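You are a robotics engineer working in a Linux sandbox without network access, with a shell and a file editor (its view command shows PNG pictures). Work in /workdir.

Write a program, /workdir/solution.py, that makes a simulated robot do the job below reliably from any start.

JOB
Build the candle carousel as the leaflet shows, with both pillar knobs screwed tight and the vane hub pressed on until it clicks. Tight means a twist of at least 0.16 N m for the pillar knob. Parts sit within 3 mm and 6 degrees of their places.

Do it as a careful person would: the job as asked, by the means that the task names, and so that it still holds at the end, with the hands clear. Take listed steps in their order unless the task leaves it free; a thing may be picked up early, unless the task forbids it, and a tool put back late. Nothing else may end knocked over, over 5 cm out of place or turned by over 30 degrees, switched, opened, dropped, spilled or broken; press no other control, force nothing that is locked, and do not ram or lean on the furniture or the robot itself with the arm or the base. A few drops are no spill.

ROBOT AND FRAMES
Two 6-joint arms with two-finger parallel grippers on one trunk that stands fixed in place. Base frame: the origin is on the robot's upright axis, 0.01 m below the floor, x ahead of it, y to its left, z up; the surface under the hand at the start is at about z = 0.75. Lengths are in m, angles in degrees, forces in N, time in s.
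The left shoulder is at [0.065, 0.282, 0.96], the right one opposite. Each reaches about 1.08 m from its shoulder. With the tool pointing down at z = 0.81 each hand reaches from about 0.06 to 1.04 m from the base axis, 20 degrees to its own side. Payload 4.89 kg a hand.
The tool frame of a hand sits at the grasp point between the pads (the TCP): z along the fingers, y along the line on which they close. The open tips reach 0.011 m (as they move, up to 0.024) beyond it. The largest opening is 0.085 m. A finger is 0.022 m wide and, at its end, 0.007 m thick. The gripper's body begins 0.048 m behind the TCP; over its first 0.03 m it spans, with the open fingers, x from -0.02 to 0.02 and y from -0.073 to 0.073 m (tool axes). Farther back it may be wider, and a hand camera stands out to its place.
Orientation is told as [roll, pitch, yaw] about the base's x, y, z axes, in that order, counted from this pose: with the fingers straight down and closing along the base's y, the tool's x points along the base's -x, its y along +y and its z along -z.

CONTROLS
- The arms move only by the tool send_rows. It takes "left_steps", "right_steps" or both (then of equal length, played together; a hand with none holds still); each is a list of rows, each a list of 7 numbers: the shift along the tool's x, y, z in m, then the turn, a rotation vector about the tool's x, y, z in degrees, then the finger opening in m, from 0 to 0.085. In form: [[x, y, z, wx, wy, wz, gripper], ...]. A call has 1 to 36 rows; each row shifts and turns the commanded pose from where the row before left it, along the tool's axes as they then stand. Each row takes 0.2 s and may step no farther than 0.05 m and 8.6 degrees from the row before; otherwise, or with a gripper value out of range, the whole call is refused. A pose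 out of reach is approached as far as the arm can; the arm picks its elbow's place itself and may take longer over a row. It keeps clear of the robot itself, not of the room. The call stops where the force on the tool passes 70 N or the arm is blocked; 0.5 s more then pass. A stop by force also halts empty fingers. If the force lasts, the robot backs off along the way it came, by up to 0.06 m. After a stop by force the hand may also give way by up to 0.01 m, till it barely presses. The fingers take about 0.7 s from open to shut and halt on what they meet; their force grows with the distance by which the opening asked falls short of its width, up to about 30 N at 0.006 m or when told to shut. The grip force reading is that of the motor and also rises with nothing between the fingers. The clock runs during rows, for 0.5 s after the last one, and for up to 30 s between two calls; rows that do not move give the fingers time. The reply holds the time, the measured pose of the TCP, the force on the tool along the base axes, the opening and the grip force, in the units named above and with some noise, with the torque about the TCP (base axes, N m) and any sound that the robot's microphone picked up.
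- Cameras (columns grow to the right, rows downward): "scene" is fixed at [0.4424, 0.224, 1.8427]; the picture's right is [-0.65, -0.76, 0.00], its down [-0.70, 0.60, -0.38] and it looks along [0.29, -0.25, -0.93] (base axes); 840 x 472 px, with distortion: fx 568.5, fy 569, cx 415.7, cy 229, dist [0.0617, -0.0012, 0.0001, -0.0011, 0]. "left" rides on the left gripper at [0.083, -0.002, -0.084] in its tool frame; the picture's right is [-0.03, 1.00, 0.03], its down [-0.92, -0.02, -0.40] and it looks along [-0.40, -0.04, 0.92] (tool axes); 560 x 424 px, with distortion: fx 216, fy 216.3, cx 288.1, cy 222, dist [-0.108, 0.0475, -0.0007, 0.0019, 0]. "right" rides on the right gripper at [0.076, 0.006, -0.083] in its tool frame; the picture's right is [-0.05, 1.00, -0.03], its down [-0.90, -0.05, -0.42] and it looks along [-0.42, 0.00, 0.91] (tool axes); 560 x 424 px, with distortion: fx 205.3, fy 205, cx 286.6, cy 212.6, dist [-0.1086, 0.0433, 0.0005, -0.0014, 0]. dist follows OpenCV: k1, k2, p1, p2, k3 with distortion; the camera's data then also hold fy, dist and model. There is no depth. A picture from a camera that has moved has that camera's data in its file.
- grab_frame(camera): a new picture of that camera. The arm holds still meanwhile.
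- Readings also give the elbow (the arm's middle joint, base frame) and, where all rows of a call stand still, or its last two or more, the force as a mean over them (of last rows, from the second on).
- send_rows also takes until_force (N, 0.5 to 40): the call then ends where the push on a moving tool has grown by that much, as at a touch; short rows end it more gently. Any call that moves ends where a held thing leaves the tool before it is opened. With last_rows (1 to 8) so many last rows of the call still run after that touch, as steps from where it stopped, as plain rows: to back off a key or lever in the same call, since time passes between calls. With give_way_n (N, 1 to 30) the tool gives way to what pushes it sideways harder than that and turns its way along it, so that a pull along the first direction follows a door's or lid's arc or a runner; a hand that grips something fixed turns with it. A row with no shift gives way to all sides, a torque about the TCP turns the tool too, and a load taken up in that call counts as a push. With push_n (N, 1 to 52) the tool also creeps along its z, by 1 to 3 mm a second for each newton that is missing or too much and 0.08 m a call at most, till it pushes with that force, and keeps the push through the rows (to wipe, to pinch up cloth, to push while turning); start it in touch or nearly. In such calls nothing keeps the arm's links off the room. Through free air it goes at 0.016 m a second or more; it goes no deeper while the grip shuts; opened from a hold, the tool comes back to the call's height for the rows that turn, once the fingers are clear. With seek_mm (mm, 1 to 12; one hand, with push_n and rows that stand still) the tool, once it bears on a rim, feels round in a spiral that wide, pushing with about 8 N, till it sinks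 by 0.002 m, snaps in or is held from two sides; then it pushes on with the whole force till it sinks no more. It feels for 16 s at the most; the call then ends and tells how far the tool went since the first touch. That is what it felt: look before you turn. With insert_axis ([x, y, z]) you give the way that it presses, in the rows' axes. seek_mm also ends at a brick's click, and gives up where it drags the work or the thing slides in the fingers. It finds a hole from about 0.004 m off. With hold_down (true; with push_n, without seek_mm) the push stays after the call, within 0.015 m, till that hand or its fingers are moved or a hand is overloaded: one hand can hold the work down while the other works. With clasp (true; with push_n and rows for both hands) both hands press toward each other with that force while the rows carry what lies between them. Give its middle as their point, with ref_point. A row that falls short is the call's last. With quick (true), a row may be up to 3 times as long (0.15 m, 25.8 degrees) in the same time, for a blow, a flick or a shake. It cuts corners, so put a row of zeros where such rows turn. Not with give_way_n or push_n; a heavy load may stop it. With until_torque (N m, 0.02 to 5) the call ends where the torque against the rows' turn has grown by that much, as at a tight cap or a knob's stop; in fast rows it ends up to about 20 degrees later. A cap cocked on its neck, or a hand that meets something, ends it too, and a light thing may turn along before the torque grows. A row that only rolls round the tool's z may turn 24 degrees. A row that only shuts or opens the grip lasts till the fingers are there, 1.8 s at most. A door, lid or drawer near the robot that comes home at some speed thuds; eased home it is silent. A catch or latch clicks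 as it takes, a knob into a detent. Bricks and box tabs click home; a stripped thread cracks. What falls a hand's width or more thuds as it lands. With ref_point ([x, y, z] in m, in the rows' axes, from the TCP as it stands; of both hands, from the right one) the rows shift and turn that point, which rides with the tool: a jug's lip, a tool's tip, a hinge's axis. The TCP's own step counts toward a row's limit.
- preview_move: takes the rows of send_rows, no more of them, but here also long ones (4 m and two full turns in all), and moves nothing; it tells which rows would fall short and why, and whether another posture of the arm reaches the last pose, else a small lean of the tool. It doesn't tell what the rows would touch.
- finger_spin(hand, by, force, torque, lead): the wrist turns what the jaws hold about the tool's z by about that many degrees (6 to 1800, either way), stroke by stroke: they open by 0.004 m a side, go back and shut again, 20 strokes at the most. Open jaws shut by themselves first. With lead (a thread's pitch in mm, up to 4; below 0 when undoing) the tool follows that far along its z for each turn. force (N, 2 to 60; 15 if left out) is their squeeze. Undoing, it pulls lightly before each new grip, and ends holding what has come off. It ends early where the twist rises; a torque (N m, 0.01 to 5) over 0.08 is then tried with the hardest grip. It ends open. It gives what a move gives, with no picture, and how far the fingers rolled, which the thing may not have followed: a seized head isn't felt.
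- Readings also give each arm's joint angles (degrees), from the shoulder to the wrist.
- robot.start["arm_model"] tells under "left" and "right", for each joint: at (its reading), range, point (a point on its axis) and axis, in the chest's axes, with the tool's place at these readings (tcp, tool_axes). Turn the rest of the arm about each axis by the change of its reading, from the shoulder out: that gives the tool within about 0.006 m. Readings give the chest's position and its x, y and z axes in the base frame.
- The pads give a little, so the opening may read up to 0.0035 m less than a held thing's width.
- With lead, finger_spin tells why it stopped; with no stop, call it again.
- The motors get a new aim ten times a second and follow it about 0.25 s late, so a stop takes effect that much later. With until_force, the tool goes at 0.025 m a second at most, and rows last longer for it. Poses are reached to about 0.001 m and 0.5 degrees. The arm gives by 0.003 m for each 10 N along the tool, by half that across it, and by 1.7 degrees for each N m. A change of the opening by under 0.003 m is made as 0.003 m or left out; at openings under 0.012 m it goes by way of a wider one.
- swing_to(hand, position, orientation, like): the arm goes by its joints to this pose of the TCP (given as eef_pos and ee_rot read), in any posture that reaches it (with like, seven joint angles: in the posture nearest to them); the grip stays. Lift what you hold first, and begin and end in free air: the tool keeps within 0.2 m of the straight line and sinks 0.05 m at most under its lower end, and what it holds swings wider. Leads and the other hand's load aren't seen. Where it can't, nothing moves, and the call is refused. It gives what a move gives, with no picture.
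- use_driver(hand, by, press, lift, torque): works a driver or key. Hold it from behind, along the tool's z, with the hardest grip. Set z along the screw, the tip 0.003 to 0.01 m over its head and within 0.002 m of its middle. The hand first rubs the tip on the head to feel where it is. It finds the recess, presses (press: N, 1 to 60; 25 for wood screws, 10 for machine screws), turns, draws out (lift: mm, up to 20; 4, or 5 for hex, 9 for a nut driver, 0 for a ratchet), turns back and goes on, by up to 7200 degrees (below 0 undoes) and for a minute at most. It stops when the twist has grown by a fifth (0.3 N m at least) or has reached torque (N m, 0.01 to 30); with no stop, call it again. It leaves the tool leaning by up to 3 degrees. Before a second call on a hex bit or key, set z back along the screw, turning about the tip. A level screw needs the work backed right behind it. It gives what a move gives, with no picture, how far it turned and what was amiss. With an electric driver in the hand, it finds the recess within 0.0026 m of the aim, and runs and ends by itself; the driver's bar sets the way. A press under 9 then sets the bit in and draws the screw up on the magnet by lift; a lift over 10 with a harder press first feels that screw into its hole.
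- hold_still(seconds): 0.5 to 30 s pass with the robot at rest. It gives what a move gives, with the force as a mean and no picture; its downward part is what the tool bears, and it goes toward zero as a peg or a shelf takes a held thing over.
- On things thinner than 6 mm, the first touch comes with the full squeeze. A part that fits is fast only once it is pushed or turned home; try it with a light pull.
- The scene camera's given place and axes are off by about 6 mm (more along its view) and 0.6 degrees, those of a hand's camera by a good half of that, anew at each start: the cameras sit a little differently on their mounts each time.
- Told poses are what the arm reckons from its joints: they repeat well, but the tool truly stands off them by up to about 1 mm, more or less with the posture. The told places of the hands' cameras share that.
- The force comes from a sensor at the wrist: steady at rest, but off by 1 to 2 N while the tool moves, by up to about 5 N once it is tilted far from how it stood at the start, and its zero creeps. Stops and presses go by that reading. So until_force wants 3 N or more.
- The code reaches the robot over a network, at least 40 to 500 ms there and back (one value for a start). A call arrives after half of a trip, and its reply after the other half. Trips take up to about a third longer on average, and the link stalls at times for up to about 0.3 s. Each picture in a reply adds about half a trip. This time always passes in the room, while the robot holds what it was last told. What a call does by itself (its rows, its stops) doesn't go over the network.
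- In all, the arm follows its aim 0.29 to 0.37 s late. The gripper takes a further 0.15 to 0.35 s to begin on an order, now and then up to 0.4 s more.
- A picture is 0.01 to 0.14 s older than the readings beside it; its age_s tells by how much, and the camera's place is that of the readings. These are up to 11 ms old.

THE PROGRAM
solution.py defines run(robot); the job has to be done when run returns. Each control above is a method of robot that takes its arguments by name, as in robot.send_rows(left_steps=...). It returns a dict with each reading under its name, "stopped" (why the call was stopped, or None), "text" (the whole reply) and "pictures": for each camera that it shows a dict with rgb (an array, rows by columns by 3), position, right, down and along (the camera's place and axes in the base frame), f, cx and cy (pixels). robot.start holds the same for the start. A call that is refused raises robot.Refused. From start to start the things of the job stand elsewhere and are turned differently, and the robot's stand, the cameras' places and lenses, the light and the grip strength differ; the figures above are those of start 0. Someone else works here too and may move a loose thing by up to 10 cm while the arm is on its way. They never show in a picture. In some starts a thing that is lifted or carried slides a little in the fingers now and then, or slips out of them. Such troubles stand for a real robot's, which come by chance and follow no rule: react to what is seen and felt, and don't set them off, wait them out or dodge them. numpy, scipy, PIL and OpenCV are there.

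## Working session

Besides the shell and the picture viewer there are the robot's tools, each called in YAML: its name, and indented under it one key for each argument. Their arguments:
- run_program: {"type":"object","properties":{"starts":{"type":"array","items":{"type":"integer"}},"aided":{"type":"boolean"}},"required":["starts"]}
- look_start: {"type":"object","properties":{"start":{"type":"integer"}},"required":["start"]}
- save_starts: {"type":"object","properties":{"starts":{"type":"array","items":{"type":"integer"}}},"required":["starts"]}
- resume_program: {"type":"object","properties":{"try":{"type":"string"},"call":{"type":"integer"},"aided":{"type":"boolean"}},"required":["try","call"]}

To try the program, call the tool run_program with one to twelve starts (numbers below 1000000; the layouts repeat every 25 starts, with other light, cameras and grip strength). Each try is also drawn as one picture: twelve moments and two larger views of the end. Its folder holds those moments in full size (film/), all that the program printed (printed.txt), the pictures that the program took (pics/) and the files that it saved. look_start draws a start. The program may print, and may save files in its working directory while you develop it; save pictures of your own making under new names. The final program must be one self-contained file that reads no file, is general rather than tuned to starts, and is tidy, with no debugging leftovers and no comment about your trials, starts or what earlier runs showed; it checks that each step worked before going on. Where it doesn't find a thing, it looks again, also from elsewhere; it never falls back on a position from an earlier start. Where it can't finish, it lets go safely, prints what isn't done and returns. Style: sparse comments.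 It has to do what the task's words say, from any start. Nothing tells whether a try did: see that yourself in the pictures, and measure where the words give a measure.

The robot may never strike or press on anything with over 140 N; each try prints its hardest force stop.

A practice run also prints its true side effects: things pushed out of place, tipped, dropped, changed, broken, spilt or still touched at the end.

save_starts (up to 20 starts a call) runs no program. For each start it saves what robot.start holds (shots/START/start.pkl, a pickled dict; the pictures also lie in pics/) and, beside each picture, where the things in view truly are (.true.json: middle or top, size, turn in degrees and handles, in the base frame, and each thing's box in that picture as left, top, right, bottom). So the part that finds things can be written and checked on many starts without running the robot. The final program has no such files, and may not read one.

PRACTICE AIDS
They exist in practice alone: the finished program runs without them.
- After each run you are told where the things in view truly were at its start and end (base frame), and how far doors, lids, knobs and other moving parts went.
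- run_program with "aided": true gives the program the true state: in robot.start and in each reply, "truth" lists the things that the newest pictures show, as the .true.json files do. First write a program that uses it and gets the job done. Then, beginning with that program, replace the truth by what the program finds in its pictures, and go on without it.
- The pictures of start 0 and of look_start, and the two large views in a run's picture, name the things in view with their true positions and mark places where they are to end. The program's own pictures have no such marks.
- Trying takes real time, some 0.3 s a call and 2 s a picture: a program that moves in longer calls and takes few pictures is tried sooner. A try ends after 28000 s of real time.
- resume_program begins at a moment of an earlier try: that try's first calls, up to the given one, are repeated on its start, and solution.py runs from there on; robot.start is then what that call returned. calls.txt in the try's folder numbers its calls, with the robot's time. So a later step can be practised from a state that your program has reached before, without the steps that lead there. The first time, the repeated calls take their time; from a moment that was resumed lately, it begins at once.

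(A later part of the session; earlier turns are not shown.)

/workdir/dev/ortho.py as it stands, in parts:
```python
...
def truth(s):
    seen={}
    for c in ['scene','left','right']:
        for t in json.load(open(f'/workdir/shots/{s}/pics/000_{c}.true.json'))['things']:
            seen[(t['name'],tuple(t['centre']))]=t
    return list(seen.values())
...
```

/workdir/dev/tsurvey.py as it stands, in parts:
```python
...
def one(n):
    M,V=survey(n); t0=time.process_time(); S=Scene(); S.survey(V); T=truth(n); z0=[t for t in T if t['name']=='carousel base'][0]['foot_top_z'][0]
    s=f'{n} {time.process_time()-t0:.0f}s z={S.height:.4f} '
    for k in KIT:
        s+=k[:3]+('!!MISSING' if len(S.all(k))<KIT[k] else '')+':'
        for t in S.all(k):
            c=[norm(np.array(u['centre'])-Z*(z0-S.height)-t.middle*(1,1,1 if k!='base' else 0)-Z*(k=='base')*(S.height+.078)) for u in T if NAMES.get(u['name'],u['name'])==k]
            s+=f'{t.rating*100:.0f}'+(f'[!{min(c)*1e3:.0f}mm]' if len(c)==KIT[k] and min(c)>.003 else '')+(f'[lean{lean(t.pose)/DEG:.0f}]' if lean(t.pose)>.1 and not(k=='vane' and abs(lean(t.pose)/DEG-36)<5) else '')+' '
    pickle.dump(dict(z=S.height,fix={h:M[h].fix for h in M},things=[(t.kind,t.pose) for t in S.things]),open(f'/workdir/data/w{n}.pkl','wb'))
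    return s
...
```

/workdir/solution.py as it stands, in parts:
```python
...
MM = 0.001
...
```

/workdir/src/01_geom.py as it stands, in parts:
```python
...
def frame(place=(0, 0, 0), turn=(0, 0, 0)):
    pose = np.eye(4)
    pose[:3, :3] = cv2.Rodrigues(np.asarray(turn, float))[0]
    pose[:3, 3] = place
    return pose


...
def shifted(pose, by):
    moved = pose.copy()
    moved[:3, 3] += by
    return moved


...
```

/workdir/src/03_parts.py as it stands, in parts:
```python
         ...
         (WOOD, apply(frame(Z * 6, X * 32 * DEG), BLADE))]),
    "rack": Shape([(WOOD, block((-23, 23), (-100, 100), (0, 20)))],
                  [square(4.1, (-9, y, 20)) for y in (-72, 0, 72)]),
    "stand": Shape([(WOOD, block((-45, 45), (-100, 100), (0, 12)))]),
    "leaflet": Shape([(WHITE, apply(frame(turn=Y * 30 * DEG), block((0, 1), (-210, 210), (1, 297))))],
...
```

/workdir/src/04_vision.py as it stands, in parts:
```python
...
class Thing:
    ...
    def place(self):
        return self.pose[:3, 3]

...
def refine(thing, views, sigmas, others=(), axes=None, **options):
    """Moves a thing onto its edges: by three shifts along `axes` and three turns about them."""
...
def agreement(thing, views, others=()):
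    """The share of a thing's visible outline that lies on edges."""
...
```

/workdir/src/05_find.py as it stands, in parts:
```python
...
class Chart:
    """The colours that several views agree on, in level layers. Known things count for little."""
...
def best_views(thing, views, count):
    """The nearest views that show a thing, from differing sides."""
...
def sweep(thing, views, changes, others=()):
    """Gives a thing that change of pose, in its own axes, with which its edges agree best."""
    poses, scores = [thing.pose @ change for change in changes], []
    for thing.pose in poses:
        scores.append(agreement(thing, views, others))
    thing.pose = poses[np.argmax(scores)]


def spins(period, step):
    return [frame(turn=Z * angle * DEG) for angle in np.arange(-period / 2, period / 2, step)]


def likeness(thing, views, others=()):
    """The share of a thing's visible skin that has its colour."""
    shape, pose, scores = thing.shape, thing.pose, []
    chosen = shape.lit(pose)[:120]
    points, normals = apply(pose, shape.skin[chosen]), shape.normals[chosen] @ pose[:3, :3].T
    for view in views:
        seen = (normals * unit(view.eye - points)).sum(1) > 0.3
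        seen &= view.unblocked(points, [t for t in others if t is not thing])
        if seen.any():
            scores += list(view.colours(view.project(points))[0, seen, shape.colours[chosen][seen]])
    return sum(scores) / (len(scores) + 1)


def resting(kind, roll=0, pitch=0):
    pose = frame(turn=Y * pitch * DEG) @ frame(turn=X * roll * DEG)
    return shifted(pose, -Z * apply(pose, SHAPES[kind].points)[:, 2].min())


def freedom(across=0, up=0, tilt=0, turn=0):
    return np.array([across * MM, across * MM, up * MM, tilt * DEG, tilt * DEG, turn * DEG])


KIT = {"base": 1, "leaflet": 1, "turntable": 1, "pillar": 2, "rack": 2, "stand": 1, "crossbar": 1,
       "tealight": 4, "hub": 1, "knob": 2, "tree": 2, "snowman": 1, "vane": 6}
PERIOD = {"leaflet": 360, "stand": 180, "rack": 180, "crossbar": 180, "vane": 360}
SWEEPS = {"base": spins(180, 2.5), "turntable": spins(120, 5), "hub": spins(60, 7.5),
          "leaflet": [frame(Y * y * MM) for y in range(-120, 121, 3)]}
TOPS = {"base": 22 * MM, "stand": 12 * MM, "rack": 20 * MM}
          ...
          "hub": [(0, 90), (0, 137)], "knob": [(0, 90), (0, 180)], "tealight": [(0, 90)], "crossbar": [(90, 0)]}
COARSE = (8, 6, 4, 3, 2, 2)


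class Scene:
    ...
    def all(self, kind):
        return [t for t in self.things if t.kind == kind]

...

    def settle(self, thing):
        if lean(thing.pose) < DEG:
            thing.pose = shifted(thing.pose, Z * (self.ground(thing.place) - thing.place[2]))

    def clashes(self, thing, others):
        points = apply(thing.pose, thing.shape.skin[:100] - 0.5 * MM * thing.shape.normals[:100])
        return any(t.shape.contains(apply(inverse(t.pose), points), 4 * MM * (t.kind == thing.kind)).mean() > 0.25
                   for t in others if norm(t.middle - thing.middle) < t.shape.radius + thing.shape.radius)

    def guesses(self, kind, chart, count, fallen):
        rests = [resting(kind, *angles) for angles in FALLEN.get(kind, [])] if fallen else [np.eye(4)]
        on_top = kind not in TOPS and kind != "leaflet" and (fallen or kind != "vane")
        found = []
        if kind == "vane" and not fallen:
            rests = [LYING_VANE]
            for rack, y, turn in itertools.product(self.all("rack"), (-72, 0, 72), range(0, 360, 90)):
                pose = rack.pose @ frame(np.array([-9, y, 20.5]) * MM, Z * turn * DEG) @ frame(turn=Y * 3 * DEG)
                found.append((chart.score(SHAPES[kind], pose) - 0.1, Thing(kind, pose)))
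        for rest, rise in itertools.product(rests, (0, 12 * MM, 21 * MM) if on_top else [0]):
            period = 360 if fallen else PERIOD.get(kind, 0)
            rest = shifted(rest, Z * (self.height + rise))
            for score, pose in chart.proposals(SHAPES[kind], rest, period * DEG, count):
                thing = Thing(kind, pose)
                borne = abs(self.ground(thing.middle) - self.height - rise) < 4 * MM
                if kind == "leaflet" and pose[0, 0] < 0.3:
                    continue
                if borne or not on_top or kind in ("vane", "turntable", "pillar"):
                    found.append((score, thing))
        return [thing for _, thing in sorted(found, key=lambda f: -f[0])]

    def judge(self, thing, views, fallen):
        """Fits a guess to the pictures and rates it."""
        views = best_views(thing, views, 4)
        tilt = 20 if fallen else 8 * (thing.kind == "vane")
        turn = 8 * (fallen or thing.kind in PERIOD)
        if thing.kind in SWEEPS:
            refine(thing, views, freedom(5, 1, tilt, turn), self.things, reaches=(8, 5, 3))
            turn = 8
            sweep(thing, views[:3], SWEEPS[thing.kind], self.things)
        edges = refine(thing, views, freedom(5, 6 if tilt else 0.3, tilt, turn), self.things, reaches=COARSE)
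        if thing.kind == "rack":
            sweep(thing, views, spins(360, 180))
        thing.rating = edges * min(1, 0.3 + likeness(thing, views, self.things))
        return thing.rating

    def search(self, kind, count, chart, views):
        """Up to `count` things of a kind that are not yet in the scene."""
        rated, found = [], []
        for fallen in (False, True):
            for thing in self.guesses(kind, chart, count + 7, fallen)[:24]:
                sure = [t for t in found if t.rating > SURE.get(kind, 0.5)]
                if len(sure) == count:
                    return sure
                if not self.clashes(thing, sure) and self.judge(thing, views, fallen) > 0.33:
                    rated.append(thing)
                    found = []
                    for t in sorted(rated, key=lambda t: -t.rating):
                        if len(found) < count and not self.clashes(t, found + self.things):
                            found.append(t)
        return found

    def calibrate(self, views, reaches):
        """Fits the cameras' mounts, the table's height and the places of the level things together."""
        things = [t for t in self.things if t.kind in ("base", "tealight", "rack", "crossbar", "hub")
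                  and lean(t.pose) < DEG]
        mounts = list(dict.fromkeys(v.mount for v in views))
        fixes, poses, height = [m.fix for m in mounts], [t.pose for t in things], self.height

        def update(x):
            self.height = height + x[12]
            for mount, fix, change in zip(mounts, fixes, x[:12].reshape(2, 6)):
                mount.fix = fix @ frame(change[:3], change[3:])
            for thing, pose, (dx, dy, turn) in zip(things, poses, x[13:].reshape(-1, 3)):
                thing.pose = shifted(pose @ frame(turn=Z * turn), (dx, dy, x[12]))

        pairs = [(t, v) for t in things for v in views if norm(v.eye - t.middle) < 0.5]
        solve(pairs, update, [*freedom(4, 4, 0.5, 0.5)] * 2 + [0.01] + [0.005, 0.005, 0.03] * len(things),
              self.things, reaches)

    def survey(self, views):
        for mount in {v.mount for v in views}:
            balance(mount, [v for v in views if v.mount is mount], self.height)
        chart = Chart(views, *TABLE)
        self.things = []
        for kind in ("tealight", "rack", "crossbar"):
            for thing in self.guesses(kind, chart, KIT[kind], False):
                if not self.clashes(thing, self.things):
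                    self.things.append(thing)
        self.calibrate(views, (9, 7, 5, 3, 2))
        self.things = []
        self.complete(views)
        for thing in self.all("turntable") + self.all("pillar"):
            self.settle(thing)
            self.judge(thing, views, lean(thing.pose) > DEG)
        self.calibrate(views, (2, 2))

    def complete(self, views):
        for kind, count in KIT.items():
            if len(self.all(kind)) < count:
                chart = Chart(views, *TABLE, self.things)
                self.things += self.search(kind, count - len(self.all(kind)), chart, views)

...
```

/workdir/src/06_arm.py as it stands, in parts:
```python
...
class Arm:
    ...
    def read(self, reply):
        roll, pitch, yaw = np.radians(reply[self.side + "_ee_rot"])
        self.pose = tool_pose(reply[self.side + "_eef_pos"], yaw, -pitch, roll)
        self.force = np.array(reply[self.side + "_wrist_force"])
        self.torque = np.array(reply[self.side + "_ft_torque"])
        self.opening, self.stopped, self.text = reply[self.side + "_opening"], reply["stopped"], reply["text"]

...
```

View /workdir/tmp/a.png

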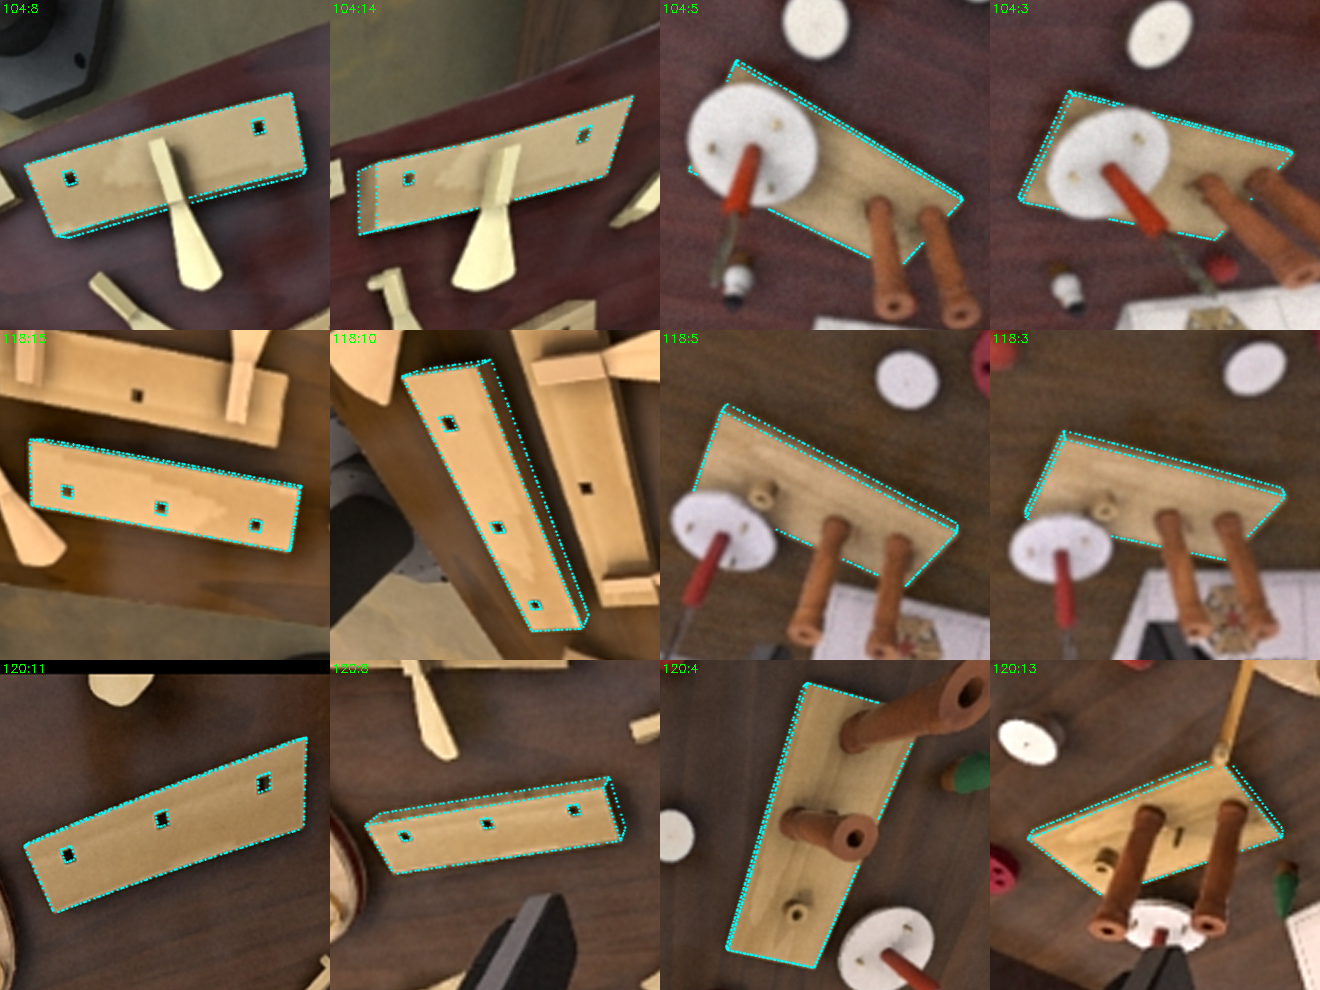

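```bash
cd /workdir/dev; sed -i 's/block((-23, 23), (-100, 100), (0, 20))/block((-24, 24), (-100, 100), (0, 20))/; s/square(4.1, (-9, y, 20))/square(4.1, (-10, y, 20))/; s/block((-45, 45), (-100, 100), (0, 12))/block((-44.4, 44.4), (-99.2, 99.2), (0, 11.5))/' ../src/03_parts.py; sed -i 's/np.array(\[-9, y, 20.5\])/np.array([-10, y, 20.5])/' ../src/05_find.py
python3 - <<'E'
exec(open('lib.py').read())
for n in range(25):
    T=truth(n); z0=[t for t in T if t['name']=='carousel base'][0]['foot_top_z'][0]
    print(n,[(t['name'][:3],round((t['foot_top_z'][0]-z0)*1e3),t['tilt']) for t in T if t['name'] in('turntable','pillar')],end='; ')
p='/workdir/src/05_find.py'; s=open(p).read()
s=s.replace('''"leaflet": [frame(Y * y * MM) for y in range(-120, 121, 3)]}''','''"leaflet": slides(120), "rack": slides(24), "stand": slides(24), "crossbar": slides(18)}''')
s=s.replace('''def likeness''','''def slides(reach):
    return [frame(Y * y * MM) for y in range(-reach, reach + 1, 3)]


def likeness''').replace(', "crossbar": slides(18)','')
open(p,'w').write(s)
E
python3 tsurvey.py 2>&1 | tail -14
```

```text
0 [('tur', 12, 0), ('pil', 12, 0), ('pil', 12, 0)]; 1 [('tur', 12, 0), ('pil', 12, 0), ('pil', 12, 0)]; 2 [('tur', 0, 0), ('pil', 12, 0), ('pil', 12, 0)]; 3 [('tur', 0, 0), ('pil', 12, 0), ('pil', 12, 0)]; 4 [('tur', 12, 0), ('pil', 12, 0), ('pil', 12, 0)]; 5 [('tur', 0, 0), ('pil', 12, 0), ('pil', 12, 0)]; 6 [('tur', 0, 0), ('pil', 12, 0), ('pil', 12, 0)]; 7 [('tur', 0, 0), ('pil', 12, 0), ('pil', 12, 0)]; 8 [('tur', 0, 0), ('pil', 12, 0), ('pil', 12, 0)]; 9 [('tur', 0, 0), ('pil', 12, 0), ('pil', 12, 0)]; 10 [('tur', 12, 0), ('pil', 12, 0), ('pil', 12, 0)]; 11 [('tur', 0, 0), ('pil', 12, 0), ('pil', 12, 0)]; 12 [('tur', 0, 0), ('pil', 12, 0), ('pil', 12, 0)]; 13 [('tur', 0, 0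), ('pil', 12, 0), ('pil', 12, 0)]; 14 [('tur', 12, 0), ('pil', 12, 0), ('pil', 12, 0)]; 15 [('tur', 0, 0), ('pil', 12, 0), ('pil', 12, 0)]; 16 [('tur', 0, 0), ('pil', 12, 0), ('pil', 12, 0)]; 17 [('tur', 0, 0), ('pil', 12, 0), ('pil', 12, 0)]; 18 [('tur', 0, 0), ('pil', 12, 0), ('pil', 12, 0)]; 19 [('tur', 12, 0), ('pil', 12, 0), ('pil', 12, 0)]; 20 [('tur', 0, 0), ('pil', 12, 0), ('pil', 12, 0)]; 21 [('tur', 0, 0), ('pil', 12, 0), ('pil', 12, 0)]; 22 [('tur', 0, 0), ('pil', 12, 0), ('pil', 12, 0)]; 23 [('tur', 0, 0), ('pil', 12, 0), ('pil', 12, 0)]; 24 [('tur', 12, 0), ('pil', 12, 0), ('pil', 12, 0)]; 100 11s z=0.7416 bas:77 lea:88 tur:73 pil:67 68 rac:79 65 sta:75 cro:80 tea:77 76 74 71 hub:84 kno:85 81 tre:65 65 sno:56 van:83 82 81 80 80[lean75] 79 
101 11s z=0.7389 bas:72 lea:78 tur:64 pil:60 60 rac:68 54 sta:49 cro:75 tea:68 67 65 64 hub:70 kno:80 76 tre:59 56 sno:57 van:80 79 76 75 74 67 
104 13s z=0.7445 bas:78 lea:83 tur:66 pil:61 48 rac:81 76 sta:60 cro:86 tea:72 70 69 68 hub:75 kno:77 73 tre:61 59 sno:64 van:84 84 83 83 83 78 
105 11s z=0.7347 bas:77 lea:77 tur:71 pil:68 57 rac:75 74 sta:75 cro:81 tea:79 75 70 68 hub:81 kno:87 79 tre:63 63 sno:64 van:88 86 84 82 82[lean56] 82 
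107 10s z=0.7399 bas:76 lea:75 tur:71 pil:45[!12mm] 49[!12mm] rac:75 70 sta:65 cro:79 tea:69 67 64 54 hub:73 kno:71 66 tre:57[!3mm] 54 sno:63 van:84 84 83 81 80 78 
108 11s z=0.7433 bas:69 lea:68 tur:69 pil:54 55 rac:63 59 sta:70 cro:68 tea:71 68 67 66 hub:75 kno:80 77 tre:64 62 sno:50 van:74 72 71 71 69 68 
111 11s z=0.7440 bas:75 lea:76 tur:74 pil:65 61 rac:80 73 sta:71 cro:80 tea:78 77 71 68 hub:86 kno:88 86 tre:63 61 sno:60 van:83 83[lean16] 82 81 79 77 
112 11s z=0.7482 bas:72 lea:77 tur:72 pil:67 67 rac:73 72 sta:79 cro:86 tea:75 75 74 73 hub:87 kno:86 69 tre:67 63 sno:53 van:85 85 84 83 81[lean75] 81 
114 10s z=0.7469 bas:70 lea:64 tur:73 pil:64 54 rac:79 71 sta:66 cro:80 tea:72 72 71 61 hub:80 kno:81 69 tre:60 55 sno:51 van:82 80 80 76 75 75 
118 13s z=0.7335 bas:79 lea:72 tur:67 pil:63 54 rac:77 77 sta:64 cro:81 tea:77 71 71 67 hub:81 kno:78 69 tre:60 55 sno:49 van:87 84 84 82 80 79 
120 12s z=0.7304 bas:73 lea:82 tur:72 pil:64 50 rac:81 69 sta:68 cro:74 tea:71 71 69 68 hub:81 kno:80 74 tre:58 47 sno:43 van:89 88 87 86 85 85 
123 16s z=0.7435 bas:74 lea:75 tur:75 pil:59 53 rac:70 54 sta:68 cro:80 tea:69 68 64 63 hub:80 kno:79 74 tre:60 54 sno:53 van!!MISSING:81 73[lean7] 72 70 68 
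```

```bash
cd /workdir/dev; python3 - <<'E'
p='/workdir/src/05_find.py'; s=open(p).read()
a=s.index('    def judge('); b=s.index('    def calibrate')
s=s[:a]+'''    def judge(self, thing, views, fallen):
        """Fits a guess to the pictures and rates it."""
        views = best_views(thing, views, 4)
        tilt = 20 if fallen else 8 * (thing.kind == "vane")
        turn = 8 * (fallen or thing.kind in PERIOD)
        up = 6 if tilt or thing.kind in TALL else 0.3
        if thing.kind in SWEEPS:
            refine(thing, views, freedom(5, up, tilt, turn), self.things, reaches=(8, 5, 3))
            sweep(thing, views[:3], SWEEPS[thing.kind], self.things)
            turn = 8
        refine(thing, views, freedom(5, up, tilt, turn), self.things, reaches=COARSE)
        if thing.kind in TALL and not fallen:
            rise = TOPS["stand"] * (thing.place[2] > self.height + TOPS["stand"] / 2)
            thing.pose = shifted(thing.pose, Z * (self.height + rise - thing.place[2]))
            refine(thing, views, freedom(3, 0, 0, turn), self.things, reaches=(3, 2))
        if thing.kind == "rack":
            sweep(thing, views, spins(360, 180))
        thing.rating = rating(thing, views, self.things)
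        return thing.rating

    def search(self, kind, count, views, region=TABLE):
        """Up to `count` things of a kind that are not yet in the scene."""
        rated, found, sure = [], [], []
        for fallen in (False, True):
            chart = Chart(views, *region, self.things + sure)
            for thing in self.guesses(kind, chart, count + 7, fallen)[:24]:
                if not self.clashes(thing, sure) and self.judge(thing, views, fallen) > 0.7 * SURE.get(kind, 0.48):
                    rated.append(thing)
                    found = []
                    for t in sorted(rated, key=lambda t: -t.rating):
                        if len(found) < count and not self.clashes(t, found + self.things):
                            found.append(t)
                    sure = [t for t in found if t.rating > SURE.get(kind, 0.48)]
                    if len(sure) == count:
                        return sure
        return found

'''+s[b:]
a=s.index('        for thing in self.all("turntable") + self.all("pillar")')
s=s[:a]+'''        self.calibrate(views, (2, 2))

    def complete(self, views):
        for kind, count in KIT.items():
            if len(self.all(kind)) < count:
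                self.things += self.search(kind, count - len(self.all(kind)), views)
'''
a=s.index('    def settle('); b=s.index('    def clashes')
s=s[:a]+s[b:]
s=s.replace('''COARSE = (8, 6, 4, 3, 2, 2)
''','''TALL = "turntable", "pillar"
SURE = {"vane": 0.62, "leaflet": 0.6}
COARSE = 8, 6, 4, 3, 2, 2
TABLE = (0.42, -0.9), (1.25, 0.85)
''')
s=s.replace('kind in ("vane", "turntable", "pillar")','kind in ("vane", *TALL)')
s=s.replace('''def resting(''','''def rating(thing, views, others=()):
    return agreement(thing, views, others) * min(1, 0.3 + likeness(thing, views, others))


def resting(''')
open(p,'w').write(s)
E
python3 tsurvey.py 2>&1 | tail -14
```

```text
100 10s z=0.7416 bas:77 lea:79 tur:72 pil:67 65 rac:80 74 sta:74 cro:80 tea:77 76 74 71 hub:84 kno:85 81 tre:65 65 sno:56 van:83 82 81 80 80[lean75] 79 
101 10s z=0.7389 bas:72 lea:69 tur:61 pil:62 61 rac:68 59 sta:49 cro:75 tea:68 67 65 64 hub:70 kno:80 76 tre:59 56 sno:57 van:80 79 77 74 74 67 
104 12s z=0.7445 bas:78 lea:74 tur:66 pil:55 48 rac:81 76 sta:60 cro:86 tea:72 70 69 68 hub:75 kno:77 73 tre:61 59 sno:63 van:84 84 83 83 83 78 
105 10s z=0.7347 bas:77 lea:66 tur:71 pil:70 56 rac:75 74 sta:75 cro:81 tea:79 75 70 68 hub:81 kno:87 79 tre:63 63 sno:64 van:88 86 84 82 82[lean56] 82 
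107 9s z=0.7398 bas:76 lea:72 tur:69 pil:61 59 rac:84 79 sta:66 cro:79 tea:69 67 64 54 hub:69 kno:71 66 tre:57[!3mm] 54 sno:63 van:84 84 83 81 80 78 
108 10s z=0.7433 bas:69 lea:68 tur:69 pil:58 55 rac:63 59 sta:69 cro:68 tea:71 68 67 66 hub:75 kno:80 77 tre:64 62 sno:50 van:74 72 71 70 69 68 
111 10s z=0.7440 bas:75 lea:72 tur:73 pil:64 59 rac:81 80 sta:72 cro:80 tea:78 77 71 68 hub:86 kno:88 86 tre:63 61 sno:60 van:83 83[lean16] 82 81 79 77 
112 10s z=0.7483 bas:72 lea:71 tur:72 pil:64 63 rac:79 76 sta:79 cro:86 tea:75 75 74 73 hub:87 kno:86 69 tre:67 63 sno:53 van:85 85 84 83 81[lean75] 81 
114 10s z=0.7469 bas:70 lea:61 tur:72 pil:65 53 rac:79 71 sta:66 cro:80 tea:72 72 71 61 hub:79 kno:81 69 tre:60 55 sno:51 van:82 80 80 76 75 75 
118 11s z=0.7335 bas:79 lea:61 tur:63 pil:62 55 rac:77 77 sta:64 cro:81 tea:77 71 71 67 hub:81 kno:78 69 tre:60 55 sno:49 van:87 84 84 82 80 79 
120 13s z=0.7304 bas:73 lea:77 tur:69 pil:67 50 rac:81 75 sta:68 cro:74 tea:71 71 69 68 hub:81 kno:80 74 tre:58 47 sno:43 van:89 88 87 87 85 85 
123 16s z=0.7435 bas:74 lea:69 tur:71 pil:59 52 rac:70 54 sta:67 cro:80 tea:69 68 64 63 hub:79 kno:79 74 tre:60 54 sno:53 van:81 76 73[lean7] 72 70 68 
```

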